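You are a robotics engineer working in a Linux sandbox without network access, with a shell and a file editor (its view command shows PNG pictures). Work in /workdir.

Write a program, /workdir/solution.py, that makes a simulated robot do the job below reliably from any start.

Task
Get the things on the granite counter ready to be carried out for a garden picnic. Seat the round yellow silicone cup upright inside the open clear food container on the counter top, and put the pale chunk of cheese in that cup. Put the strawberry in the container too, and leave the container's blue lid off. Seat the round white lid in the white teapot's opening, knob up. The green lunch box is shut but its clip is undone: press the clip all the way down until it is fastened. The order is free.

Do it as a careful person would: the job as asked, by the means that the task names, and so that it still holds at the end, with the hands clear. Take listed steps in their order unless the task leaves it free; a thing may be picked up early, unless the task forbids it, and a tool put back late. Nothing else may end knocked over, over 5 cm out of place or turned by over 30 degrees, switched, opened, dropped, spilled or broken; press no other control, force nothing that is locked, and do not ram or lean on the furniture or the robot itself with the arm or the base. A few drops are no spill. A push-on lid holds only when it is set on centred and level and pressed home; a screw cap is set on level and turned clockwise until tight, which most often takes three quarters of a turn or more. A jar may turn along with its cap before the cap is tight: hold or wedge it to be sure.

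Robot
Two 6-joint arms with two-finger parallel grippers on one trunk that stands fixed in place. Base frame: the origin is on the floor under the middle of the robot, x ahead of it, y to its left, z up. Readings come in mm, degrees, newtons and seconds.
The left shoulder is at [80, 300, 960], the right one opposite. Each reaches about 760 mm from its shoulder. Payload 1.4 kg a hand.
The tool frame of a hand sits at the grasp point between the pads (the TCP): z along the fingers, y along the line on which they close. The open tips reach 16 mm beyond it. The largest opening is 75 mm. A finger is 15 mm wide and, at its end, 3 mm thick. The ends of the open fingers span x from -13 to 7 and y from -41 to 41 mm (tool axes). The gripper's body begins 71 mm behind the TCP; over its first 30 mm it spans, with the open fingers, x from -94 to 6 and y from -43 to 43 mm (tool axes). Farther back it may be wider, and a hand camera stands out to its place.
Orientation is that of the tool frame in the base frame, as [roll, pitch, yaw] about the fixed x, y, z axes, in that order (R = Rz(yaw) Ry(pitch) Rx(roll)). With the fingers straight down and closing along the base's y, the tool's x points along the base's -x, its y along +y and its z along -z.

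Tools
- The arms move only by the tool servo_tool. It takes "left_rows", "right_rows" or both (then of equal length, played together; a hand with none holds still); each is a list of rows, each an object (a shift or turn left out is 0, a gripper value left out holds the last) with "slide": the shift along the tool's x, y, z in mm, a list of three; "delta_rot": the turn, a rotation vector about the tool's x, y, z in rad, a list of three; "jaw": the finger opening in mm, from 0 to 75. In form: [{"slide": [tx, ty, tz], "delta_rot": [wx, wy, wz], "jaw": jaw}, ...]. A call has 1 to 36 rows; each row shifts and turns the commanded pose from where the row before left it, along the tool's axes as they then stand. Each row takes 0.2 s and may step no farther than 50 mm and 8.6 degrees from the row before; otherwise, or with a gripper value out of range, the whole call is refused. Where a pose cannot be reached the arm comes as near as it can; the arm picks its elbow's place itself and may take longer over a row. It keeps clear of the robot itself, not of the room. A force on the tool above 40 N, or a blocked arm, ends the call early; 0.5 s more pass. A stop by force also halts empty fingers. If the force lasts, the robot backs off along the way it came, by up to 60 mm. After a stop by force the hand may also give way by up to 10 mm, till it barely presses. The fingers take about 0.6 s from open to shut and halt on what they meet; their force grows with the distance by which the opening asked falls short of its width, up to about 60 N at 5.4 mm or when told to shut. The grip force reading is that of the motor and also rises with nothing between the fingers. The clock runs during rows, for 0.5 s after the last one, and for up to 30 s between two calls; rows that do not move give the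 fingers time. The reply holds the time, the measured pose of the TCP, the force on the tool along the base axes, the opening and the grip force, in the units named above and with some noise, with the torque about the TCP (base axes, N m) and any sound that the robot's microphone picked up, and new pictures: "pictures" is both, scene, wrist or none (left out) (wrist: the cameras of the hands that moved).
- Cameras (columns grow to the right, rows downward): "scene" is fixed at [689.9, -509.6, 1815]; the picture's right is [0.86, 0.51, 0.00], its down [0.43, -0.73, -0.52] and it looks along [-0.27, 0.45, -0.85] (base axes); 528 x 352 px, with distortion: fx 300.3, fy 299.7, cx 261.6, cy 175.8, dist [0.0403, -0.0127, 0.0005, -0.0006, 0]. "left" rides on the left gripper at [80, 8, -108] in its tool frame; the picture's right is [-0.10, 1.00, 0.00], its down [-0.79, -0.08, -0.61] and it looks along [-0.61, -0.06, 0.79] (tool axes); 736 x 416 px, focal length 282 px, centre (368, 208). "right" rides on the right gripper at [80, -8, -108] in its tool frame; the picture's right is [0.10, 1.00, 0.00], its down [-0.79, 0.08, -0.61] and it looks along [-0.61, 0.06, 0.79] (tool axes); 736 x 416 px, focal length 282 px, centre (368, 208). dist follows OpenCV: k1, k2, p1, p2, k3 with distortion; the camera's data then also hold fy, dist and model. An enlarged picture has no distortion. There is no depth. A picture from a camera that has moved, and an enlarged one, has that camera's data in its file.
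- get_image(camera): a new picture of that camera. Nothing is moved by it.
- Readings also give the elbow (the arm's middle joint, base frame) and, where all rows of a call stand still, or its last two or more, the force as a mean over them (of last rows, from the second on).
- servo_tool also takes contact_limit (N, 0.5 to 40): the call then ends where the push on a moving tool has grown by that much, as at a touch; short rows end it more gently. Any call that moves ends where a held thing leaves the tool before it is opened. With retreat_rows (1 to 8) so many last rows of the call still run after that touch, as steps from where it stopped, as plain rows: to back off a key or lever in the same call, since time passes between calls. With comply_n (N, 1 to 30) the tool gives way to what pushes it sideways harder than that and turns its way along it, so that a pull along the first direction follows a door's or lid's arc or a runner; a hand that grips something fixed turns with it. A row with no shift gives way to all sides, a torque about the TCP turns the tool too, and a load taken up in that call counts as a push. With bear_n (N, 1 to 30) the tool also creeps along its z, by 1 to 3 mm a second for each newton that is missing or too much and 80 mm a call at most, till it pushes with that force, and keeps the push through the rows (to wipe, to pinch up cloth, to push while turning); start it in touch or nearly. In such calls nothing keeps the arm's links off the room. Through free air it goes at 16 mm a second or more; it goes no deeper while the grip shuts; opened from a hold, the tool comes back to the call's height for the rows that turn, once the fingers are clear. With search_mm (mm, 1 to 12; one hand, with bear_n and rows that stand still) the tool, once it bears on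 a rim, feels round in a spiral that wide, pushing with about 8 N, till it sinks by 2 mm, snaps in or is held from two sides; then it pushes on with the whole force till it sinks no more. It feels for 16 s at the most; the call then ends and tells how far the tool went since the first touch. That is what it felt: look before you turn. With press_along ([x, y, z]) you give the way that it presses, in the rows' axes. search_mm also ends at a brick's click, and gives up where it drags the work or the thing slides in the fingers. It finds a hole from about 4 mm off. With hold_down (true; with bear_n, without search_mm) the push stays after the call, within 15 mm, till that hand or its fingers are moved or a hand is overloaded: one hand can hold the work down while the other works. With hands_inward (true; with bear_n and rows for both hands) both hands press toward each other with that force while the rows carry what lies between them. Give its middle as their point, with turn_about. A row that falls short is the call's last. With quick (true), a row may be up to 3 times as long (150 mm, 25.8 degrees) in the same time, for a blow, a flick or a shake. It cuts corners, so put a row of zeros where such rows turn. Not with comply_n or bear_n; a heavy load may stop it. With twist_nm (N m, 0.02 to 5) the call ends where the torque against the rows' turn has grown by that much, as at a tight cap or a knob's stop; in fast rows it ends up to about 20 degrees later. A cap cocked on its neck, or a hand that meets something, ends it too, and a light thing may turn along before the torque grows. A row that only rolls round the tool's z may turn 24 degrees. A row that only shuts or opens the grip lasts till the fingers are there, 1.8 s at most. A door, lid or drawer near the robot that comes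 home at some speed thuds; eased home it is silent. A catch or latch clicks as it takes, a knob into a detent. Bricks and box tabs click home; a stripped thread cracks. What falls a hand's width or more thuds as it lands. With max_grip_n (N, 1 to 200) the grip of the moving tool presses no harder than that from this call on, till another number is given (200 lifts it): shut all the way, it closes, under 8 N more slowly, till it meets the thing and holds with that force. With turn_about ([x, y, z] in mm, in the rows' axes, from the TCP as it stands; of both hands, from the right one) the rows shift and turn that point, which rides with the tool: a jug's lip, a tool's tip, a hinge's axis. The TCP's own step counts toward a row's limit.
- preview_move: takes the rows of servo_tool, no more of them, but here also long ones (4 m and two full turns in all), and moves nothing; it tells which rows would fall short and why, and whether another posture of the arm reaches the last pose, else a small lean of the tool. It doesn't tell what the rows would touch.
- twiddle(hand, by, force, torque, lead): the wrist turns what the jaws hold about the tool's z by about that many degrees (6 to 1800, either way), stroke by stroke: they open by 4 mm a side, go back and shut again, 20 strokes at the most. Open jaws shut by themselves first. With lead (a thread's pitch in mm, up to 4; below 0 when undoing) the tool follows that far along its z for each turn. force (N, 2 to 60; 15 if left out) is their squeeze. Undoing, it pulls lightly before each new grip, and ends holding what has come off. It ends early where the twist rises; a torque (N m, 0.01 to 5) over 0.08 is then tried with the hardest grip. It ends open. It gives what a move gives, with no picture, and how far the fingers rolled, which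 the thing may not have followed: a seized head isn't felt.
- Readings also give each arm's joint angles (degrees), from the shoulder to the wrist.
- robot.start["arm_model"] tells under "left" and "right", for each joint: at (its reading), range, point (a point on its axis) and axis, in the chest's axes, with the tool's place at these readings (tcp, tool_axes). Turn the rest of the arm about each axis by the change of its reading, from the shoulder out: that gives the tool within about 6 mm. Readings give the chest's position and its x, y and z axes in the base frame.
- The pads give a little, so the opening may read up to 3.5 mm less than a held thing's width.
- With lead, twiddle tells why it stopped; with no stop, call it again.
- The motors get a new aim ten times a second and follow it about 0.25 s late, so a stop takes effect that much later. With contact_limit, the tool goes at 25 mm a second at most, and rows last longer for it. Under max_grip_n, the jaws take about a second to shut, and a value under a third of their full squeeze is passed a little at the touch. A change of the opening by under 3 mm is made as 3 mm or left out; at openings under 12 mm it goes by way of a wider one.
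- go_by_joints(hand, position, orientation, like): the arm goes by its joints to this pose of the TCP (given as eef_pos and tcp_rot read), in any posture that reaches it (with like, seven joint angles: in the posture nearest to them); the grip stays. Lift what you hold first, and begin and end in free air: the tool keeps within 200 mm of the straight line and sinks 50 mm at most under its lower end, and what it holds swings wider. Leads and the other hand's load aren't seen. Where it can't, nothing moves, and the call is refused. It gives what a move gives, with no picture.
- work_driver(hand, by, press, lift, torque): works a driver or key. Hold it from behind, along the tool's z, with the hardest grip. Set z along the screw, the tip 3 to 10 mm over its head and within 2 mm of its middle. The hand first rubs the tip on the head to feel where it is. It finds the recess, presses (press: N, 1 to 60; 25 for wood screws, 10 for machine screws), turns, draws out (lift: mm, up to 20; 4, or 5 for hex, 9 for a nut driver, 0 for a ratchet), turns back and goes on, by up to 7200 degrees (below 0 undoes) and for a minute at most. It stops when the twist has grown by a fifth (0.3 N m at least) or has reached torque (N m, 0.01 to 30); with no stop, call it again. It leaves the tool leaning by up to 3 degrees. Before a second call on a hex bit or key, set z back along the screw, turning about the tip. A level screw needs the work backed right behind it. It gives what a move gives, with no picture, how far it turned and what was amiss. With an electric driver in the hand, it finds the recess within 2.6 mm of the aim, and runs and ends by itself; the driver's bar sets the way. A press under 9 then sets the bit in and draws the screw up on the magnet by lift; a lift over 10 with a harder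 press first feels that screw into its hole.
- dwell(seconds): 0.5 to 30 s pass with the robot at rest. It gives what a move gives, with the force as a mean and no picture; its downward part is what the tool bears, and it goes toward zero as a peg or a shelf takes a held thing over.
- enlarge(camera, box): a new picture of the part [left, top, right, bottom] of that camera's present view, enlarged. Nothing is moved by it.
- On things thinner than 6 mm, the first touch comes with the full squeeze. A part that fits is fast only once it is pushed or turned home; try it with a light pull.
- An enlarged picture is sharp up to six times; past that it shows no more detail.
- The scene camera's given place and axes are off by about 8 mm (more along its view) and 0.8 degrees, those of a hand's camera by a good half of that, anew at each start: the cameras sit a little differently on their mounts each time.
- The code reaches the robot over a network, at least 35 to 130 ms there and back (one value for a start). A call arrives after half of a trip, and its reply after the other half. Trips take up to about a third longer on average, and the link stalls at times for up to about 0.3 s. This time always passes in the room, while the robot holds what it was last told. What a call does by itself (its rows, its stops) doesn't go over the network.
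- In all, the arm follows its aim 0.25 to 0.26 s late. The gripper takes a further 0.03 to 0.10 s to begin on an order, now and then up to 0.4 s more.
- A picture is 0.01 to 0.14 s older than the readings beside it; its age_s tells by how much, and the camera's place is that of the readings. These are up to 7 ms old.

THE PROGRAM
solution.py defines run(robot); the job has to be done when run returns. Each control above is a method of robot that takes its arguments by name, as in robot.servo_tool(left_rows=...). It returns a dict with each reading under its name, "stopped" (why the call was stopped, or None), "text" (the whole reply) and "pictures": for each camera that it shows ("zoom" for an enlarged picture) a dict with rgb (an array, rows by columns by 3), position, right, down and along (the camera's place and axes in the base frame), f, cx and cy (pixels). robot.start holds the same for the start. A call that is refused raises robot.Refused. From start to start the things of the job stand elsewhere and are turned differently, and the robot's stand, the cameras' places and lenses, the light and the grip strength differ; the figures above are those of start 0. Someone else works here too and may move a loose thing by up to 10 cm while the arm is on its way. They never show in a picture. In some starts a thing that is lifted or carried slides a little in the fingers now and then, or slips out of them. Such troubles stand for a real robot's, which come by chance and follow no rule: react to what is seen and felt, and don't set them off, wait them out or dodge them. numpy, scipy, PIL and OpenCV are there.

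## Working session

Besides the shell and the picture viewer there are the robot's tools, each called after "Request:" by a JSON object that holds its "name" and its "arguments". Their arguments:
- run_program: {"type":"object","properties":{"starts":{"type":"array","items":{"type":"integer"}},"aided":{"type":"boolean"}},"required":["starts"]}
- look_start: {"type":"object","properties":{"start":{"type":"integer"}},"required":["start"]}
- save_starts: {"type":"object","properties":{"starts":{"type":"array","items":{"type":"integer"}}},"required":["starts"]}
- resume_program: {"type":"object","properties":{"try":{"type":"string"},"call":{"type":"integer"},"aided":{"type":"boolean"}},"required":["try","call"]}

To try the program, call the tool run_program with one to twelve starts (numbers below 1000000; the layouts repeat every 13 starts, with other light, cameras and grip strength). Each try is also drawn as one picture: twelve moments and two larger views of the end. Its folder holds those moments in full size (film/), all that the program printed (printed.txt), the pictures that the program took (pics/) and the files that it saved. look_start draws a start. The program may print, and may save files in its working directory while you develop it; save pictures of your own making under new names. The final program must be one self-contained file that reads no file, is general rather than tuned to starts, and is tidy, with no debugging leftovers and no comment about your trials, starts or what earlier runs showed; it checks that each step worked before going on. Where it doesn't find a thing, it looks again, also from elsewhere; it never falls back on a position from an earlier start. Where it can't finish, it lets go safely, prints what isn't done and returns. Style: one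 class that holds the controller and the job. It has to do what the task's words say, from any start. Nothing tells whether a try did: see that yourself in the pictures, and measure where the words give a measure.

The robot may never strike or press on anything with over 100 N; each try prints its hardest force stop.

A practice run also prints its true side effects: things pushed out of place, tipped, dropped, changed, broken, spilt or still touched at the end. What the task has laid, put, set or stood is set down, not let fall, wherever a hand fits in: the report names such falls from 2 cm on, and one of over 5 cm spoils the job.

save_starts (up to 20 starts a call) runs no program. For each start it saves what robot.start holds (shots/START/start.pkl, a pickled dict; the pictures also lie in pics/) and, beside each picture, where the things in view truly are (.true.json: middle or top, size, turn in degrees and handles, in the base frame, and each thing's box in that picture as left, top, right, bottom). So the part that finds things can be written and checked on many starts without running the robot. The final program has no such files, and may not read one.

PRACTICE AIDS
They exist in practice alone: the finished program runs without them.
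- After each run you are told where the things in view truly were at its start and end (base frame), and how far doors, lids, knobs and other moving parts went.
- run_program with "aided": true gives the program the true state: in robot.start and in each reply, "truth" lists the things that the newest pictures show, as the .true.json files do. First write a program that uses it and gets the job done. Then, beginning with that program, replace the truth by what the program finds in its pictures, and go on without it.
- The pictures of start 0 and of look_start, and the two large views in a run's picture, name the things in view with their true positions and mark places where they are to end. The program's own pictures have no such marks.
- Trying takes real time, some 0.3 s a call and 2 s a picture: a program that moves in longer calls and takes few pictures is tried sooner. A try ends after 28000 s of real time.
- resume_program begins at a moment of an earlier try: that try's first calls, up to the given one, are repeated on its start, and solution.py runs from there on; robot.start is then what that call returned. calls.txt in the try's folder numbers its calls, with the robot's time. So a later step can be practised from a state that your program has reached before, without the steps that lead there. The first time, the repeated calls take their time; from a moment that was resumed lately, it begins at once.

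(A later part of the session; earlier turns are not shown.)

View /workdir/dev/sheet0.png

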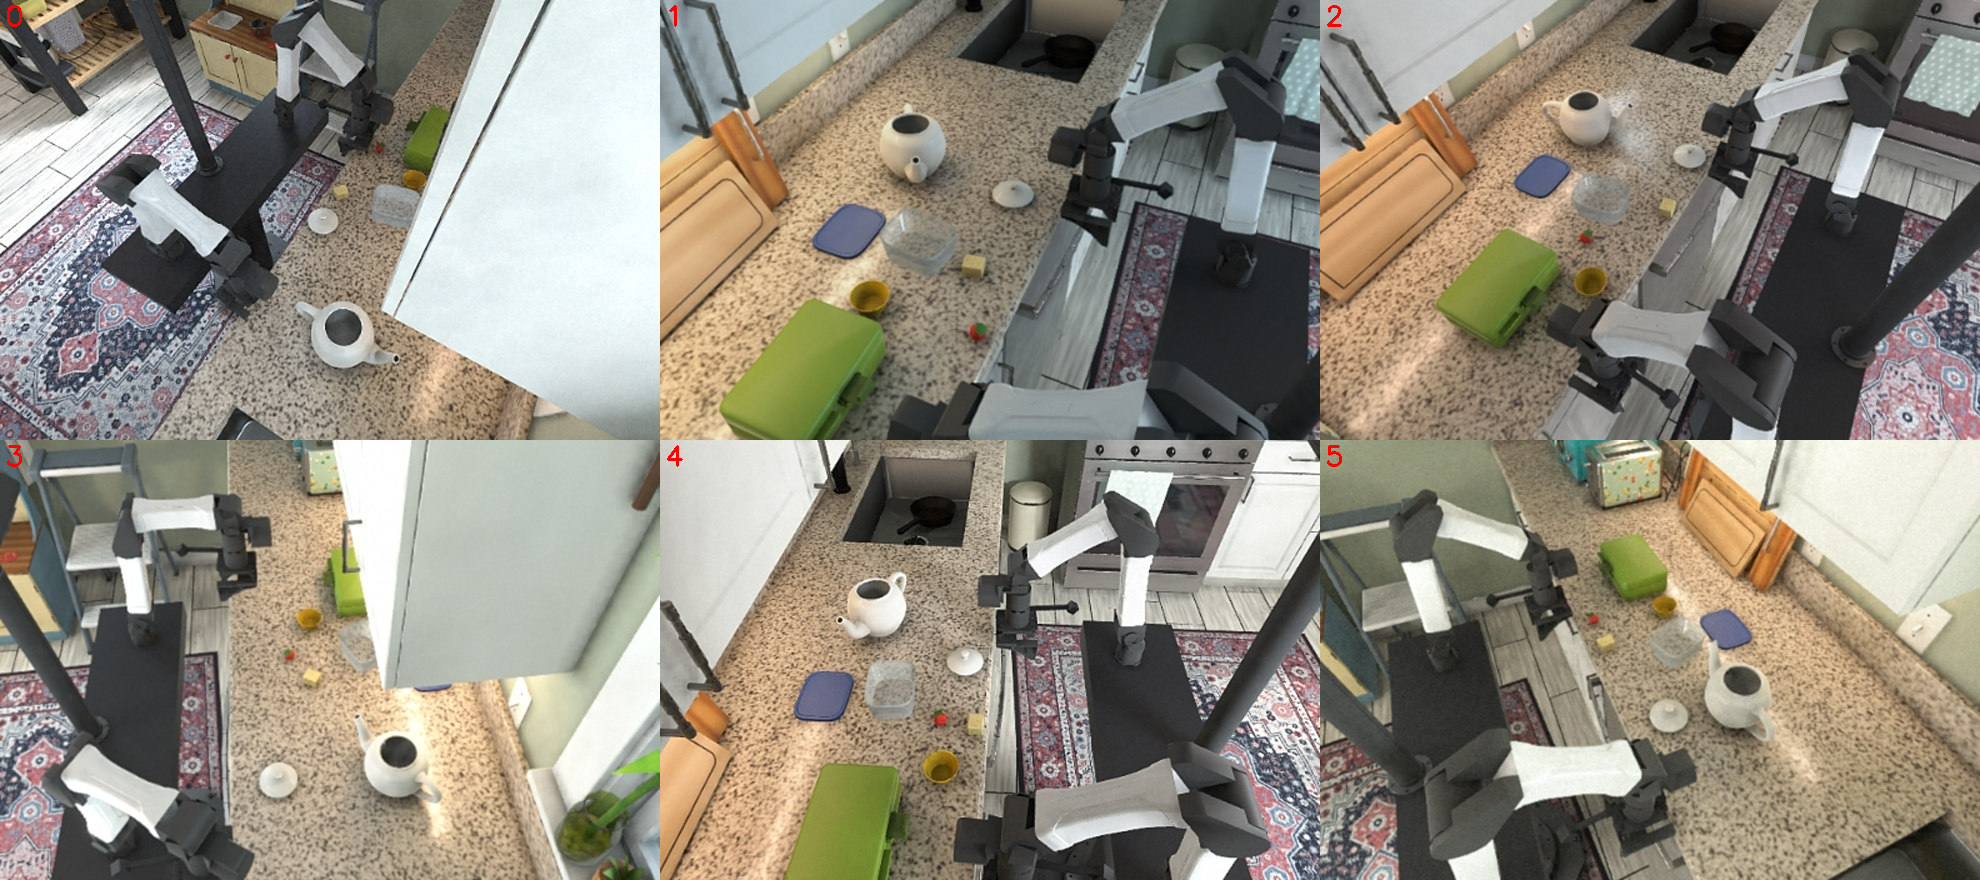

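View /workdir/dev/sheet1.png

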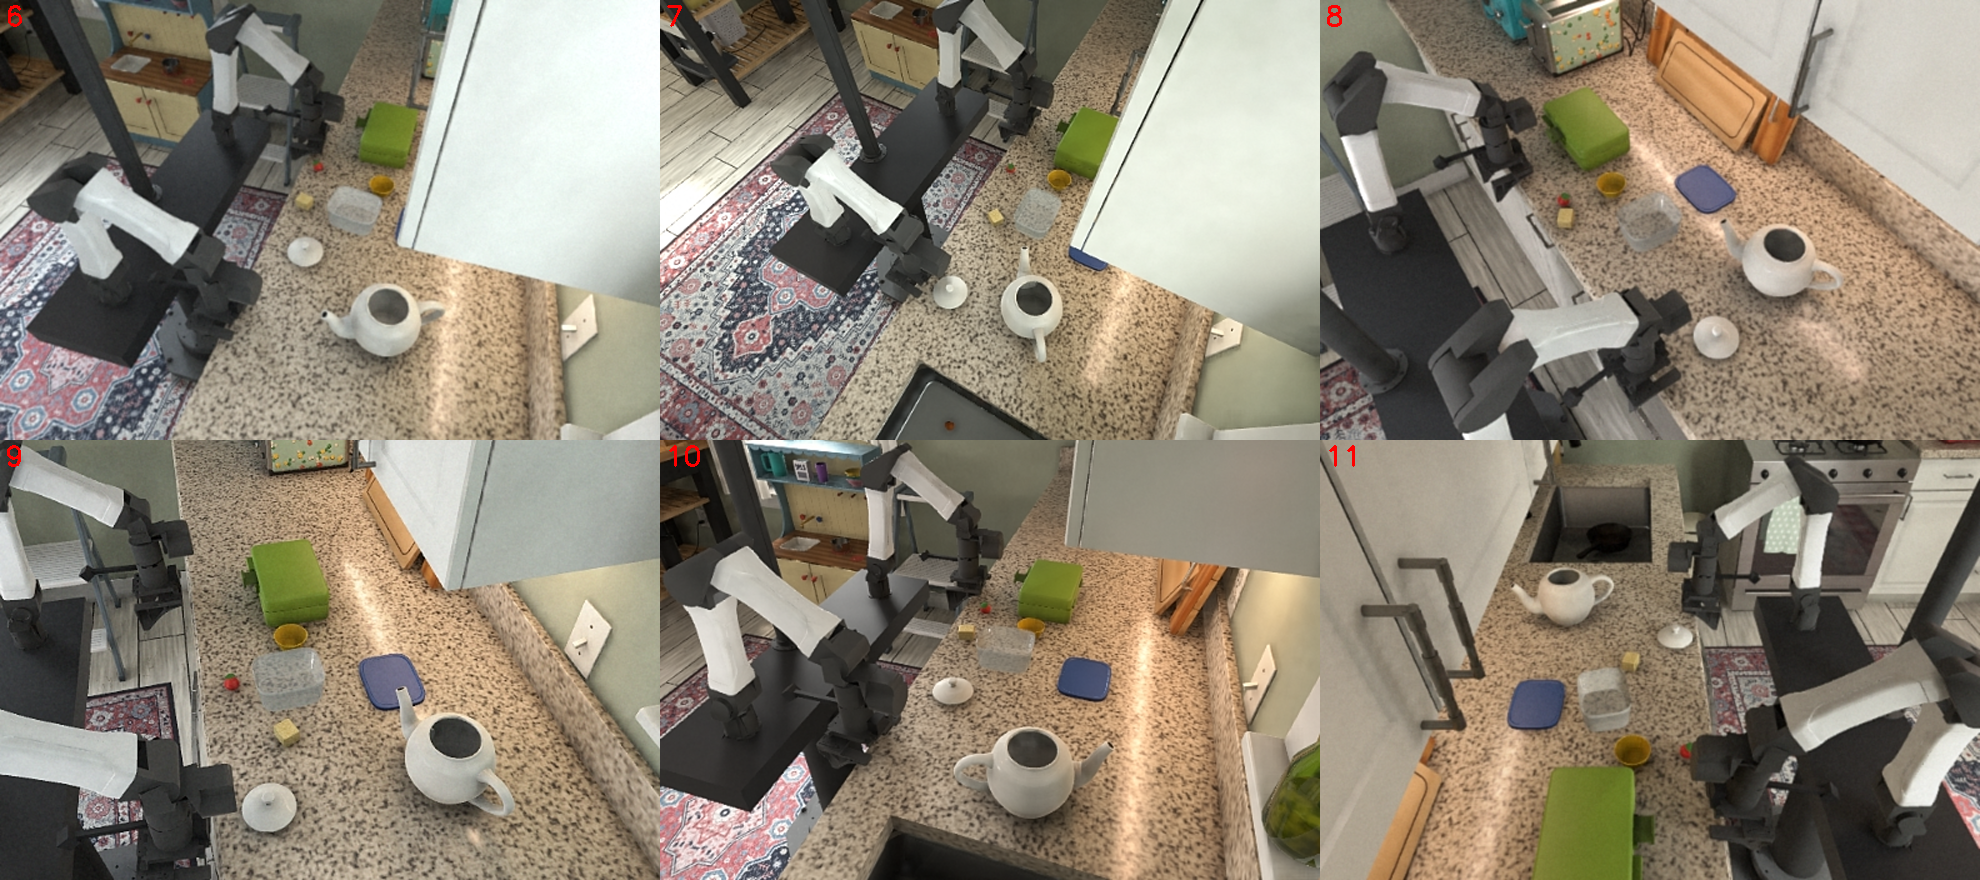

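View /workdir/dev/sheet2.png

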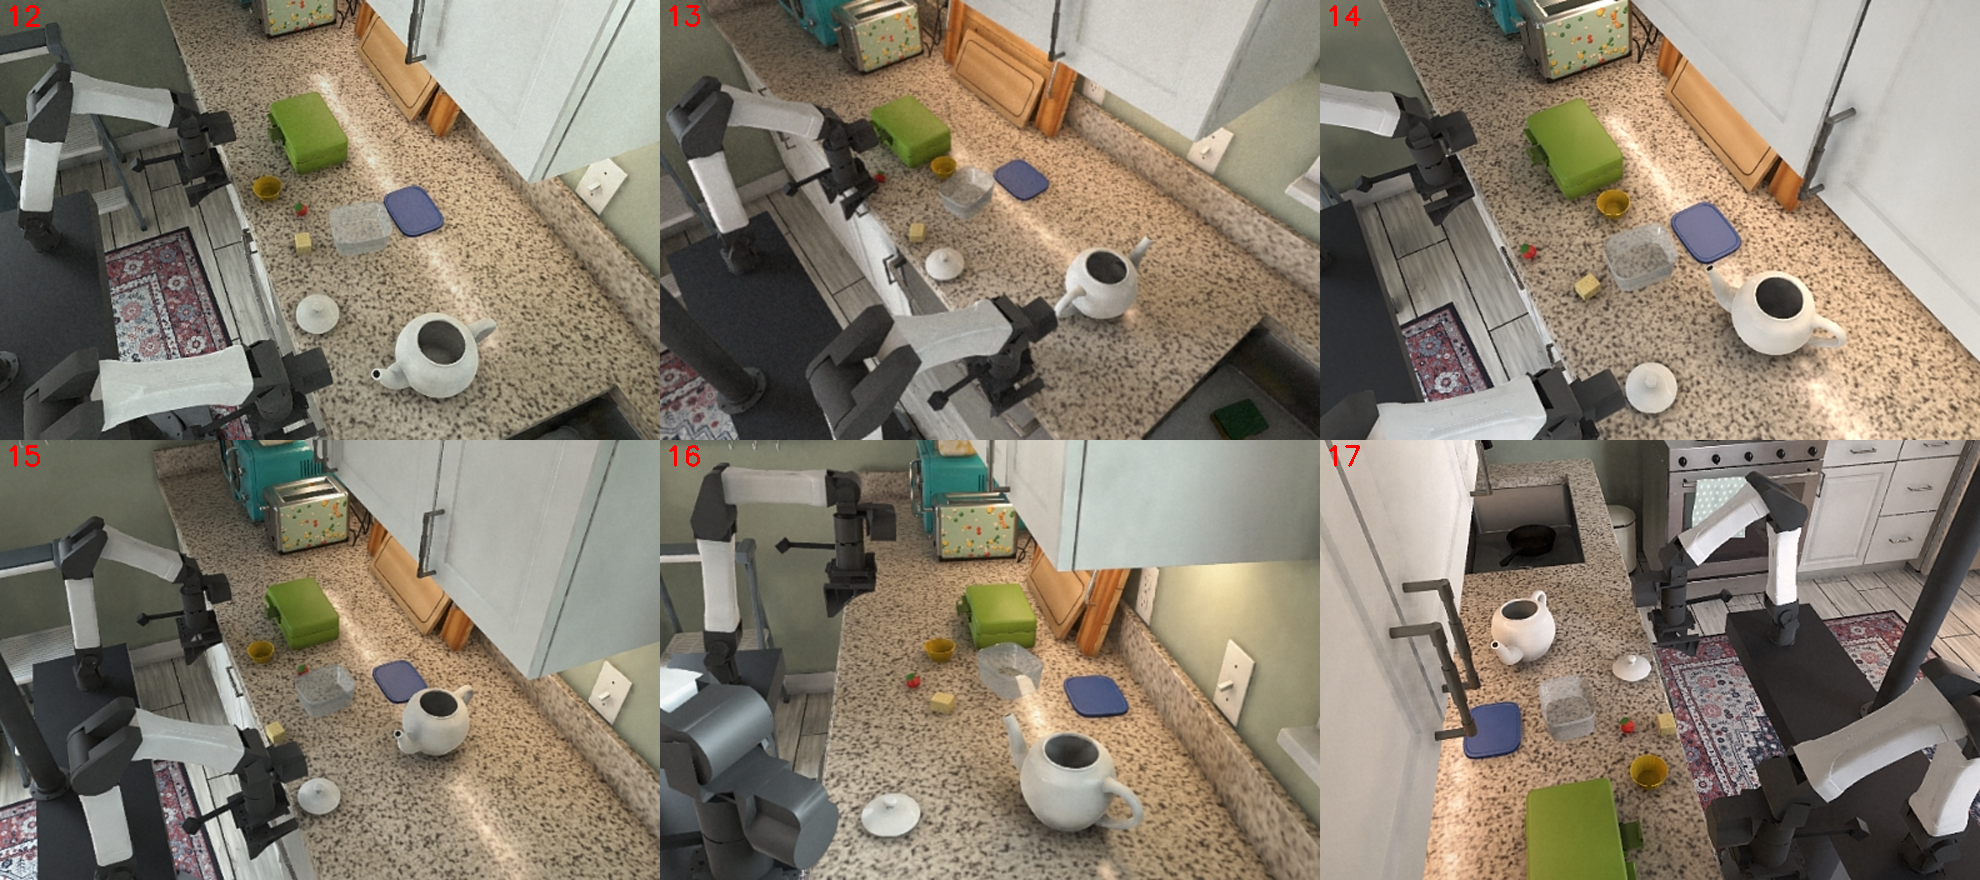

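```bash
cd /workdir; cat > dev/kin.py <<'E'
import numpy as np
from scipy.spatial.transform import Rotation as Rot
def rv(v): return Rot.from_rotvec(v).as_matrix()
def rpy(a): return Rot.from_euler('xyz',a,degrees=True).as_matrix()
def rx(a): return rv([np.radians(a),0,0])
def ry(a): return rv([0,np.radians(a),0])
def rz(a): return rv([0,0,np.radians(a)])
DOWN=np.diag([-1.,1,-1])
def ori(az,tilt,roll=0):
    return rz(az)@ry(-tilt)@DOWN@rz(roll)
class Kin:
    def __init__(s,m,chest=(0,0,960)):
        k=[0,1,3,4,5,6]
        s.at=np.array(m['at'])[k]; s.rng=np.array(m['range'])[k]
        s.pt=np.array(m['point'])[k]+chest; s.ax=np.array(m['axis'])[k]; s.ax/=np.linalg.norm(s.ax,axis=1)[:,None]
        s.p0=np.array(m['tcp'])+chest; s.R0=Rot.from_matrix(np.array(m['tool_axes']).T).as_matrix()
    def fk(s,q):
        R=np.eye(3); t=np.zeros(3); P=[];A=[]
        for i in range(6):
            P.append(R@s.pt[i]+t); A.append(R@s.ax[i])
            Ri=rv(s.ax[i]*np.radians(q[i]-s.at[i]))
            t=R@(s.pt[i]-Ri@s.pt[i])+t; R=R@Ri
        return R@s.p0+t,R@s.R0,np.array(P),np.array(A)
    def ik(s,p,R,q=None,n=60):
        q=np.array(s.at if q is None else q,float)
        lo=s.rng[:,0].copy(); lo[2]=16
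        for i in range(n):
            pp,RR,P,A=s.fk(q)
            e=np.r_[p-pp,200*Rot.from_matrix(R@RR.T).as_rotvec()]
            if np.linalg.norm(e)<0.1: break
            J=np.vstack([np.cross(A,pp-P).T,200*A.T])
            d=np.linalg.solve(J.T@J+100*np.eye(6),J.T@e)
            d*=min(1,0.3/np.abs(d).max())
            q=np.clip(q+np.degrees(d),lo,s.rng[:,1])
        return q,np.linalg.norm(e)
E
cat > dev/reach.py <<'E'
import pickle,json,sys
from kin import *
s=pickle.load(open('../shots/0/start.pkl','rb'))
K={h:Kin(s['arm_model'][h]) for h in('left','right')}
def mintilt(h,p,roll):
    b=K[h].pt[0]; az=np.degrees(np.arctan2(p[1]-b[1],p[0]-b[0]))
    for t in range(0,110,3):
        q,e=K[h].ik(np.array(p),ori(az,t,roll))
        if e<1: return t
    return -1
for i in range(13):
    T={a['name']:a for a in json.load(open(f'../shots/{i}/pics/000_scene.true.json'))['things']}
    o=f'{i:2d} '
    for n,z in(('muffin cup',935),('food container',938),('parmesan chunk',927),('strawberry',928),('teapot lid',950),('teapot',1065)):
        c=T[n]['centre']; p=[c[0],c[1],z]
        o+=f"{n[:3]+n[-3:]} L{mintilt('left',p,0):3d}/{mintilt('left',p,90):3d} R{mintilt('right',p,0):3d}/{mintilt('right',p,90):3d} | "
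    print(o)
E
cd dev; time python3 reach.py
```

```text
 0 mufcup L 21/  9 R 69/ 60 | fooner L 24/ 15 R 48/ 36 | parunk L  0/  0 R 18/  6 | strrry L  0/  0 R 60/ 51 | tealid L 12/  6 R  6/  0 | teapot L -1/ -1 R 42/ 33 | 
 1 mufcup L 39/ 30 R 57/ 48 | fooner L 51/ 42 R 39/ 27 | parunk L 30/ 21 R 15/  6 | strrry L  3/  0 R 21/  9 | tealid L 72/ 66 R  9/  0 | teapot L -1/ -1 R 69/ 60 | 
 2 mufcup L  3/  0 R 42/ 33 | fooner L 42/ 30 R 33/ 24 | parunk L 24/ 15 R  0/  0 | strrry L 24/ 15 R 39/ 30 | tealid L 66/ 57 R  0/  0 | teapot L -1/ -1 R 72/ 63 | 
 3 mufcup L  9/  3 R 66/ 57 | fooner L 42/ 33 R 72/ 63 | parunk L 18/  9 R 30/ 21 | strrry L  3/  0 R 36/ 24 | tealid L 45/ 36 R  0/  0 | teapot L -1/ -1 R 57/ 45 | 
 4 mufcup L  9/  3 R 33/ 24 | fooner L 54/ 45 R 36/ 27 | parunk L 12/  3 R  9/  0 | strrry L 27/ 15 R 21/  9 | tealid L 48/ 39 R  3/  0 | teapot L -1/ -1 R 60/ 48 | 
 5 mufcup L 36/ 27 R 84/ 78 | fooner L 39/ 30 R 48/ 39 | parunk L  0/  0 R 33/ 24 | strrry L  0/  0 R 51/ 39 | tealid L 42/ 33 R 12/  3 | teapot L 90/ 81 R 51/ 42 | 
 6 mufcup L 27/ 18 R 63/ 54 | fooner L 27/ 18 R 36/ 27 | parunk L  0/  0 R 15/  6 | strrry L  0/  0 R 36/ 27 | tealid L 33/ 21 R  6/  0 | teapot L -1/ -1 R 57/ 45 | 
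 7 mufcup L 21/  9 R 51/ 39 | fooner L 33/ 24 R 30/ 21 | parunk L 21/ 12 R  6/  0 | strrry L  0/  0 R 24/ 12 | tealid L 69/ 60 R  0/  0 | teapot L -1/ -1 R 48/ 39 | 
 8 mufcup L 18/  9 R 42/ 33 | fooner L 36/ 27 R 27/ 15 | parunk L  0/  0 R 18/  9 | strrry L  0/  0 R 30/ 18 | tealid L 87/ 81 R  6/  0 | teapot L -1/ -1 R 57/ 48 | 
 9 mufcup L 33/ 21 R 54/ 42 | fooner L 39/ 30 R 33/ 24 | parunk L 48/ 39 R 18/  9 | strrry L 15/  6 R 18/  9 | tealid L 66/ 57 R  6/  0 | teapot L -1/ -1 R 81/ 72 | 
10 mufcup L 21/ 12 R 54/ 45 | fooner L 24/ 15 R 33/ 21 | parunk L  0/  0 R 21/  9 | strrry L  0/  0 R 42/ 33 | tealid L 33/ 24 R  6/  0 | teapot L -1/ -1 R 54/ 45 | 
11 mufcup L  9/  0 R 51/ 42 | fooner L 30/ 21 R 45/ 33 | parunk L 36/ 24 R 18/  9 | strrry L  0/  0 R 36/ 24 | tealid L 36/ 27 R  0/  0 | teapot L -1/ -1 R 57/ 48 | 
12 mufcup L 21/ 12 R 63/ 54 | fooner L 72/ 63 R 69/ 60 | parunk L 39/ 30 R 42/ 33 | strrry L 36/ 27 R 60/ 51 | tealid L 57/ 48 R 24/ 12 | teapot L -1/ -1 R 63/ 54 | 
real	1m10.228s
user	1m9.628s
sys	0m0.148s
```

```bash
cd /workdir; ls
cat > solution.py <<'E'
import sys, os, pickle, numpy as np
sys.path.insert(0,'/workdir/dev')
from scipy.spatial.transform import Rotation as Rot
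def rv(v): return Rot.from_rotvec(v).as_matrix()
def rpy(a): return Rot.from_euler('xyz',a,degrees=True).as_matrix()
def ry(a): return rv([0,np.radians(a),0])
def rz(a): return rv([0,0,np.radians(a)])
DOWN=np.diag([-1.,1,-1])
def ori(az,tilt,roll=0): return rz(az)@ry(-tilt)@DOWN@rz(roll)
def run(robot):
    print(os.getcwd(), os.path.exists('/workdir/dev/kin.py'), os.listdir('.'))
    s=robot.start
    cmd={h:(np.array(s[h+'_eef_pos']),rpy(s[h+'_tcp_rot'])) for h in('left','right')}
    log=[]
    def rows(h,p,R,jaw=None):
        p0,R0=cmd[h]; w=Rot.from_matrix(R0.T@R).as_rotvec()
        n=int(max(1,np.ceil(np.linalg.norm(p-p0)/30),np.ceil(np.degrees(np.linalg.norm(w))/6)))
        out=[];Rc=R0
        for i in range(n):
            r={'slide':list(Rc.T@(p-p0)/n),'delta_rot':list(w/n)}
            if jaw is not None: r['jaw']=jaw
            out.append(r); Rc=Rc@rv(w/n)
        cmd[h]=(p,R); return out
    def go(h,p,R,jaw=None,pic=None):
        p=np.array(p,float)
        kw={h+'_rows':rows(h,p,R,jaw)}
        if pic: kw['pictures']=pic
        r=robot.servo_tool(**kw)
        e=np.array(r[h+'_eef_pos'])-p; w=np.degrees(Rot.from_matrix(rpy(r[h+'_tcp_rot'])@R.T).as_rotvec())
        print(h,p,'err',e.round(1),w.round(1),r[h+'_force'],r[h+'_finger_gap'],r['stopped'],r['t'])
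        log.append(r); return r
    for h,y in(('left',300),('right',-300)):
        r=go(h,[300,y,1060],ori(0,0))
        print(r['text'])
        go(h,[300,y,1060],ori(0,0))
        go(h,[300,y,1060],ori(0,0),pic='wrist')
    go('left',[380,250,1060],ori(-10,0),pic='wrist')
    go('left',[420,180,1020],ori(-20,0),pic='wrist')
    go('left',[420,300,1040],ori(0,0),pic='wrist')
    go('left',[420,380,1040],ori(10,10),pic='wrist')
    go('left',[300,300,1060],ori(0,0),jaw=0,pic='wrist')
    go('right',[380,-200,1060],ori(15,0),pic='wrist')
    go('right',[380,-40,1000],ori(35,0),pic='wrist')
    go('right',[480,0,1060],ori(35,20),pic='wrist')
    go('right',[480,-280,1120],ori(0,20),pic='wrist')
    go('right',[300,-300,1060],ori(0,0),jaw=0,pic='wrist')
    T={a['name']:a for a in s['truth']} if isinstance(s['truth'],list) else s['truth']
    print(type(s['truth']), str(s['truth'])[:600])
    r=robot.enlarge(camera='scene',box=[240,155,285,195]); print(r['text'], {k:(v if k!='rgb' else v.shape) for k,v in r['pictures']['zoom'].items()})
    r=robot.enlarge(camera='scene',box=[300,80,370,140])
    pickle.dump(log,open('log.pkl','wb'))
E
```

```text
dev
pics
runs
shots
start0
```

Request:
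{"name": "run_program", "arguments": {"starts": [0], "aided": true}}

```text
start 0: the program ran to its end; ended at 24 s after 18 calls; force stops 0; side effects: none; picture: runs/003_start0/film.png
truly, at the start (base frame, mm): muffin cup middle [577.0, 217.0, 930.0], turned -76.0 degrees; food container middle [566.0, 98.0, 943.0], turned -165.0 degrees; parmesan chunk middle [406.0, 77.0, 927.0], turned -130.0 degrees; strawberry middle [430.0, 295.0, 928.0], turned 155.0 degrees; teapot lid middle [408.0, -32.0, 934.0], turned -101.0 degrees; teapot middle [615.0, -295.0, 973.0], turned 179.0 degrees; lunch box clip middle [489.0, 383.0, 976.0], turned to 90.0 degrees (shut 0.0, open 90.0); dishwasher start button middle [376.0, -325.0, 835.0], slid to -0.0 (shut 0.0, open 3.0); lunch box middle [576.0, 383.0, 936.0], turned -90.0 degrees; lunch box lid middle [577.0, 385.0, 982.0], turned to -0.0 degrees (shut 0.0, open 105.0); narrow cabinet drawer middle [581.0, 387.0, 775.0], slid to 0.0 (shut 0.0, open 400.0); dishwasher door middle [405.0, -122.0, 489.0], turned to 0.0 degrees (shut 0.0, open 88.0)
truly, at the end (base frame, mm): muffin cup middle [577.0, 217.0, 930.0], turned -76.0 degrees; food container middle [566.0, 98.0, 943.0], turned -165.0 degrees; parmesan chunk middle [406.0, 77.0, 927.0], turned -130.0 degrees; strawberry middle [430.0, 295.0, 928.0], turned 155.0 degrees; teapot lid middle [408.0, -32.0, 934.0], turned -101.0 degrees; teapot middle [615.0, -295.0, 973.0], turned 179.0 degrees; lunch box clip middle [489.0, 383.0, 976.0], turned to 90.0 degrees (shut 0.0, open 90.0); dishwasher start button middle [376.0, -325.0, 835.0], slid to -0.0 (shut 0.0, open 3.0); lunch box lid middle [577.0, 385.0, 982.0], turned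 to -0.0 degrees (shut 0.0, open 105.0); lunch box middle [576.0, 383.0, 936.0], turned -90.0 degrees; narrow cabinet drawer middle [581.0, 387.0, 775.0], slid to 0.0 (shut 0.0, open 400.0)
truly, parts that move: lunch box clip turns from 0 (shut) to 90 (open) degrees: 90 at the start, 90 to 90 on the way, 90 at the end; dishwasher start button slides from 0 (shut) to 3 (open) mm: -0 at the start, -0 to -0 on the way, -0 at the end; lunch box lid turns from 0 (shut) to 105 (open) degrees: -0 at the start, -0 to -0 on the way, -0 at the end; narrow cabinet drawer slides from 0 (shut) to 400 (open) mm: 0 at the start, 0 to 0 on the way, 0 at the end; dishwasher door turns from 0 (shut) to 88 (open) degrees: 0 at the start, 0 to 0 on the way, 0 at the end
0.1, 3.5, 0.0, 89.0, 87.6, 89.6, -0.2]
right_elbow: [96.1, -300.0, 1224.1]
right hand out of reach, approached as far as the arm can: row 6 (row 6: joint 4 at its end (1 is at the shoulder); short by 26.0 mm and 0.0 degrees)
right joints allow a turn about the tool's z of: [110.0, -110.0]
chest position: [-0.0, 0.1, 959.9]
chest axes: [[1.0, 0.0, 0.0], [0.0, 1.0, 0.0], [0.0, 0.0, 1.0]]
right [ 300. -300. 1060.] err [ -0.5   0.5 -27.3] [0.4 0.  0.1] [-2.6, -0.5, -3.0] 75.0 None 6.2
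right [ 300. -300. 1060.] err [ -0.4   0.5 -27.2] [0.4 0.  0.1] [-1.4, -0.5, -1.8] 75.0 None 7.1
left [ 380.  250. 1060.] err [-60.7  38.1 -27.1] [-0.5 -0.6  7.7] [-5.1, 0.7, -3.2] 75.0 None 8.2
left [ 420.  180. 1020.] err [-52.9  44.4 -25.4] [-0.2 -0.   7.6] [-5.5, 2.1, -2.6] 75.0 None 9.5
left [ 420.  300. 1040.] err [-65.9  41.6 -31.1] [-0.   0.4  7.6] [0.3, 0.1, -1.6] 75.0 None 11.1
left [ 420.  380. 1040.] err [-76.7  41.9 -29.3] [-0.1  0.3  7.8] [0.0, -1.5, -2.0] 75.0 None 12.4
left [ 300.  300. 1060.] err [-62.2  28.3 -29.6] [-0.6 -0.6  7.5] [4.0, 2.6, 3.1] 0.0 None 14.1
right [ 380. -200. 1060.] err [-55.4 -68.  -28.2] [  0.5  -0.3 -10. ] [-3.8, -0.8, -2.3] 75.0 None 15.1
right [ 380.  -40. 1000.] err [-27.9 -70.2 -26.1] [ 0.3 -0.4 -9.8] [-7.3, -4.8, -2.8] 75.0 None 17.0
right [ 480.    0. 1060.] err [-23.4 -85.9 -23.6] [  0.5  -0.3 -10. ] [-8.9, -3.5, -5.2] 75.0 None 18.7
right [ 480. -280. 1120.] err [-68.8 -83.2 -26.2] [  0.1  -0.7 -10.2] [-6.1, 1.3, -6.2] 75.0 None 21.3
right [ 300. -300. 1060.] err [-67.2 -50.9 -28.7] [  0.4  -0.8 -10.2] [4.9, 0.5, 4.1] 0.0 None 23.4
<class 'list'> [{'name': 'muffin cup', 'centre': [577.0, 217.0, 930.0], 'size': [68.0, 68.0, 31.0], 'yaw': -76.0, 'tilt': 0, 'foot_top_z': [914.0, 945.0]}, {'name': 'food container', 'centre': [566.0, 98.0, 943.0], 'size': [128.0, 102.0, 57.0], 'yaw': -165.0, 'tilt': 0, 'foot_top_z': [914.0, 971.0]}, {'name': 'parmesan chunk', 'centre': [406.0, 77.0, 927.0], 'size': [38.0, 32.0, 26.0], 'yaw': -130.0, 'tilt': 0, 'foot_top_z': [914.0, 940.0]}, {'name': 'strawberry', 'centre': [430.0, 295.0, 928.0], 'size': [29.0, 29.0, 33.0], 'yaw': 155.0, 'tilt': 23, 'foot_top_z': [906.0, 951.0]}, {'name': 'teapot lid', 'cent
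8.84 times; it has an f, cx and cy of its own {'position': array([ 689.9, -509.6, 1815. ]), 'right': array([0.8608, 0.5089, 0.    ]), 'down': array([ 0.4342, -0.7345, -0.5215]), 'along': array([-0.2654,  0.4489, -0.8533]), 'f': 2654.6, 'cx': 256.2, 'cy': 184.1, 'age_s': 0.111, 'rgb': (354, 528, 3)}
```

```bash
cd /workdir; ls runs/003_start0 runs/003_start0/pics | tr '\n' ' '; head -32 runs/003_start0/printed.txt; grep -n "enlarg" -A3 runs/003_start0/printed.txt; head -8 runs/003_start0/calls.txt | cut -c1-300
cat > dev/tile.py <<'E'
import sys,cv2,numpy as np,os
def tile(files,out,cols=2,w=736):
    ims=[]
    for f in files:
        im=cv2.imread(f); im=cv2.resize(im,(w,int(w*416/736))) if abs(im.shape[1]/im.shape[0]-736/416)<0.05 else cv2.copyMakeBorder(x:=cv2.resize(im,(min(w,int(im.shape[1]*int(w*416/736)/im.shape[0])),int(w*416/736))),0,0,0,w-x.shape[1],0)
        cv2.putText(im,os.path.basename(f)[:-4],(4,16),0,0.5,(0,0,255),2); ims.append(im)
    while len(ims)%cols: ims.append(np.zeros_like(ims[0]))
    cv2.imwrite(out,np.vstack([np.hstack(ims[i:i+cols]) for i in range(0,len(ims),cols)]))
if __name__=='__main__':
    tile(sys.argv[3:],'/workdir/dev/t.png',int(sys.argv[1]),int(sys.argv[2]))
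E
python3 dev/tile.py 3 620 $(ls runs/003_start0/pics/*.png | grep -v 000_ | tail -12)
```

```text
runs/003_start0: calls.txt film film.png log.pkl pics printed.txt solution.py  runs/003_start0/pics: 000_left.json 000_left.png 000_right.json 000_right.png 000_scene.json 000_scene.png 003_left.json 003_left.png 007_right.json 007_right.png 008_left.json 008_left.png 009_left.json 009_left.png 010_left.json 010_left.png 012_left.json 012_left.png 013_left.json 013_left.png 014_right.json 014_right.png 015_right.json 015_right.png 017_right.json 017_right.png 018_right.json 018_right.png 019_right.json 019_right.png 021_zoom.json 021_zoom.png 022_zoom.json 022_zoom.png /workdir/runs/003_start0 True ['.link', 'solution.py', 'printed.txt', 'pics']
left [ 300.  300. 1060.] err [  1.6  -0.4 -29. ] [-0.4  0.3  0.2] [-1.9, 1.0, -2.4] 75.0 None 1.9
t: 1.9
left_eef_pos: [301.6, 299.6, 1031.0]
left_tcp_rot: [-179.6, -0.3, -179.8]
left_force: [-1.9, 1.0, -2.4]
left_moment: [-0.01, -0.04, -0.02]
left_finger_gap: 75.0
left_gripper_force: 0.1
left_joint angles: [-0.2, 4.1, 0.0, 88.7, 87.4, 89.6, -0.1]
left_elbow: [99.1, 299.9, 1223.1]
left hand out of reach, approached as far as the arm can: row 6 (row 6: joint 4 at its end (1 is at the shoulder); short by 26.0 mm and 0.0 degrees)
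right_eef_pos: [305.7, -300.1, 884.8]
right_tcp_rot: [179.4, 0.1, -179.7]
right_force: [0.2, -0.6, -0.6]
right_moment: [-0.01, 0.0, 0.01]
right_finger_gap: 75.0
right_gripper_force: 0.1
right_joint angles: [-0.3, 7.9, 0.0, 118.4, 53.6, 89.4, -0.6]
right_elbow: [115.9, -299.9, 1222.1]
left joints allow a turn about the tool's z of: [110.0, -110.0]
chest position: [-0.0, 0.1, 959.9]
chest axes: [[1.0, 0.0, 0.0], [0.0, 1.0, 0.0], [0.0, 0.0, 1.0]]
left [ 300.  300. 1060.] err [  1.7  -0.4 -28.9] [-0.4  0.3  0.2] [-1.6, 0.1, -1.7] 75.0 None 2.7
left [ 300.  300. 1060.] err [  1.7  -0.4 -28.9] [-0.4  0.2  0.2] [-0.7, 0.9, -1.8] 75.0 None 3.5
right [ 300. -300. 1060.] err [ -0.6   0.5 -27.2] [0.4 0.  0.1] [-0.8, -1.1, -2.2] 75.0 None 5.4
t: 5.4
left_eef_pos: [301.8, 299.6, 1031.2]
left_tcp_rot: [-179.6, -0.2, -179.8]
left_force: [-1.0, 0.7, -1.5]
left_moment: [-0.02, -0.04, 0.02]
left_finger_gap: 75.0
1 1.9 s servo_tool
2 2.7 s servo_tool
3 3.5 s servo_tool
4 5.4 s servo_tool
5 6.2 s servo_tool
6 7.1 s servo_tool
7 8.2 s servo_tool
8 9.5 s servo_tool
```

View /workdir/dev/t.png

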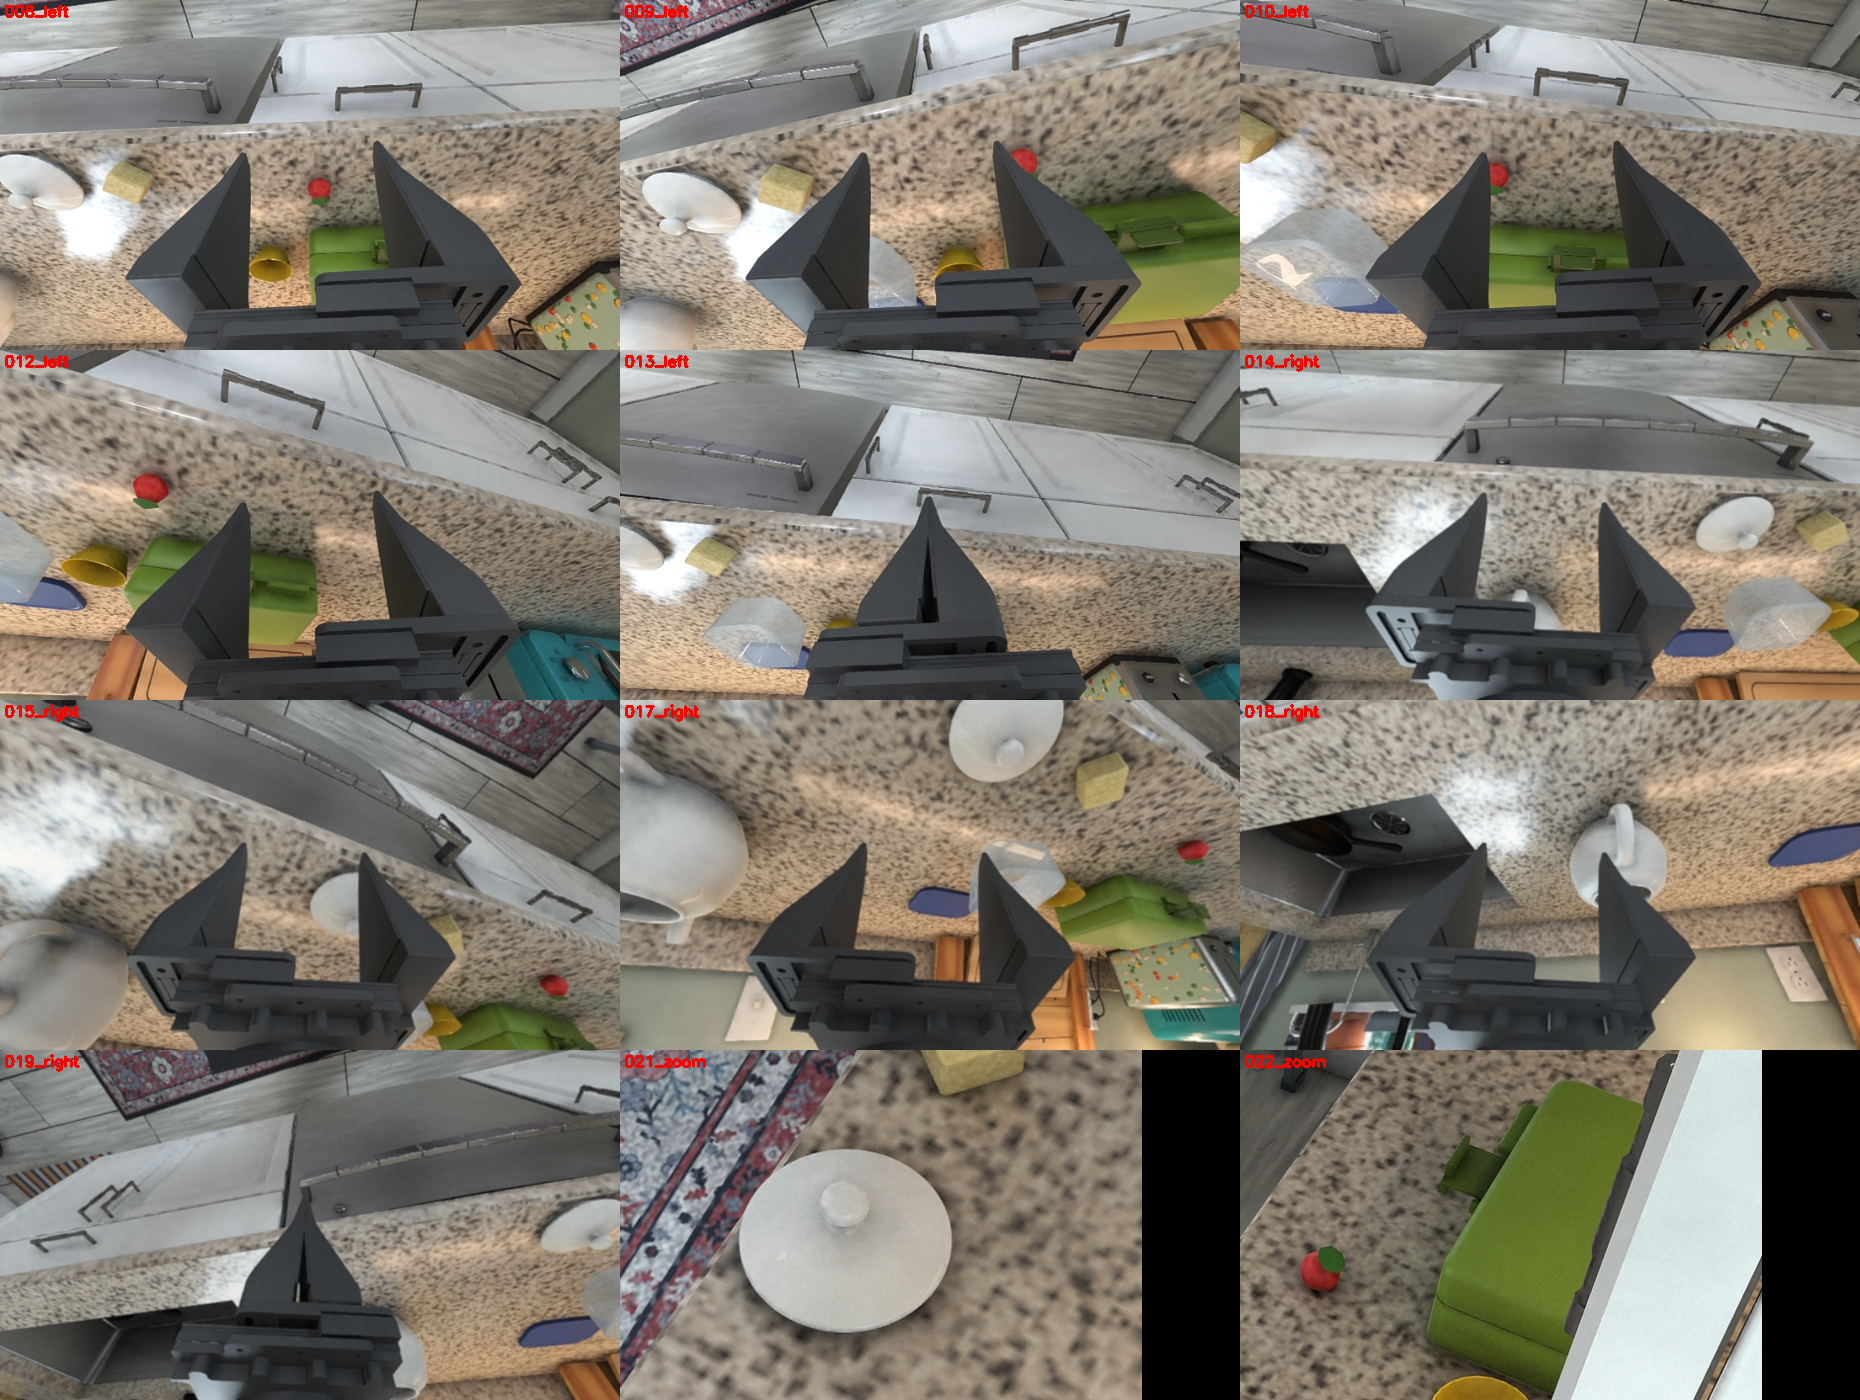

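```bash
cd /workdir; python3 - <<'E'
import pickle,cv2,numpy as np
rows=[]
for h in('left','right'):
    ims=[]
    for i in range(12):
        s=pickle.load(open(f'shots/{i}/start.pkl','rb'))
        im=s['pictures'][h]['rgb'][140:416,130:630].copy()
        im=(255*(im/255.)**0.7).astype(np.uint8)
        for x in (290,440): cv2.line(im,(x-130,0),(x-130,60),(255,0,0),1)
        cv2.line(im,(100,35),(400,35),(255,0,0),1)
        ims.append(cv2.resize(im,(400,221)))
    rows+= [np.hstack(ims[k:k+4]) for k in (0,4)]
cv2.imwrite('dev/t.png',np.vstack(rows)[:,:,::-1])
E
```

```text
(no output)
```

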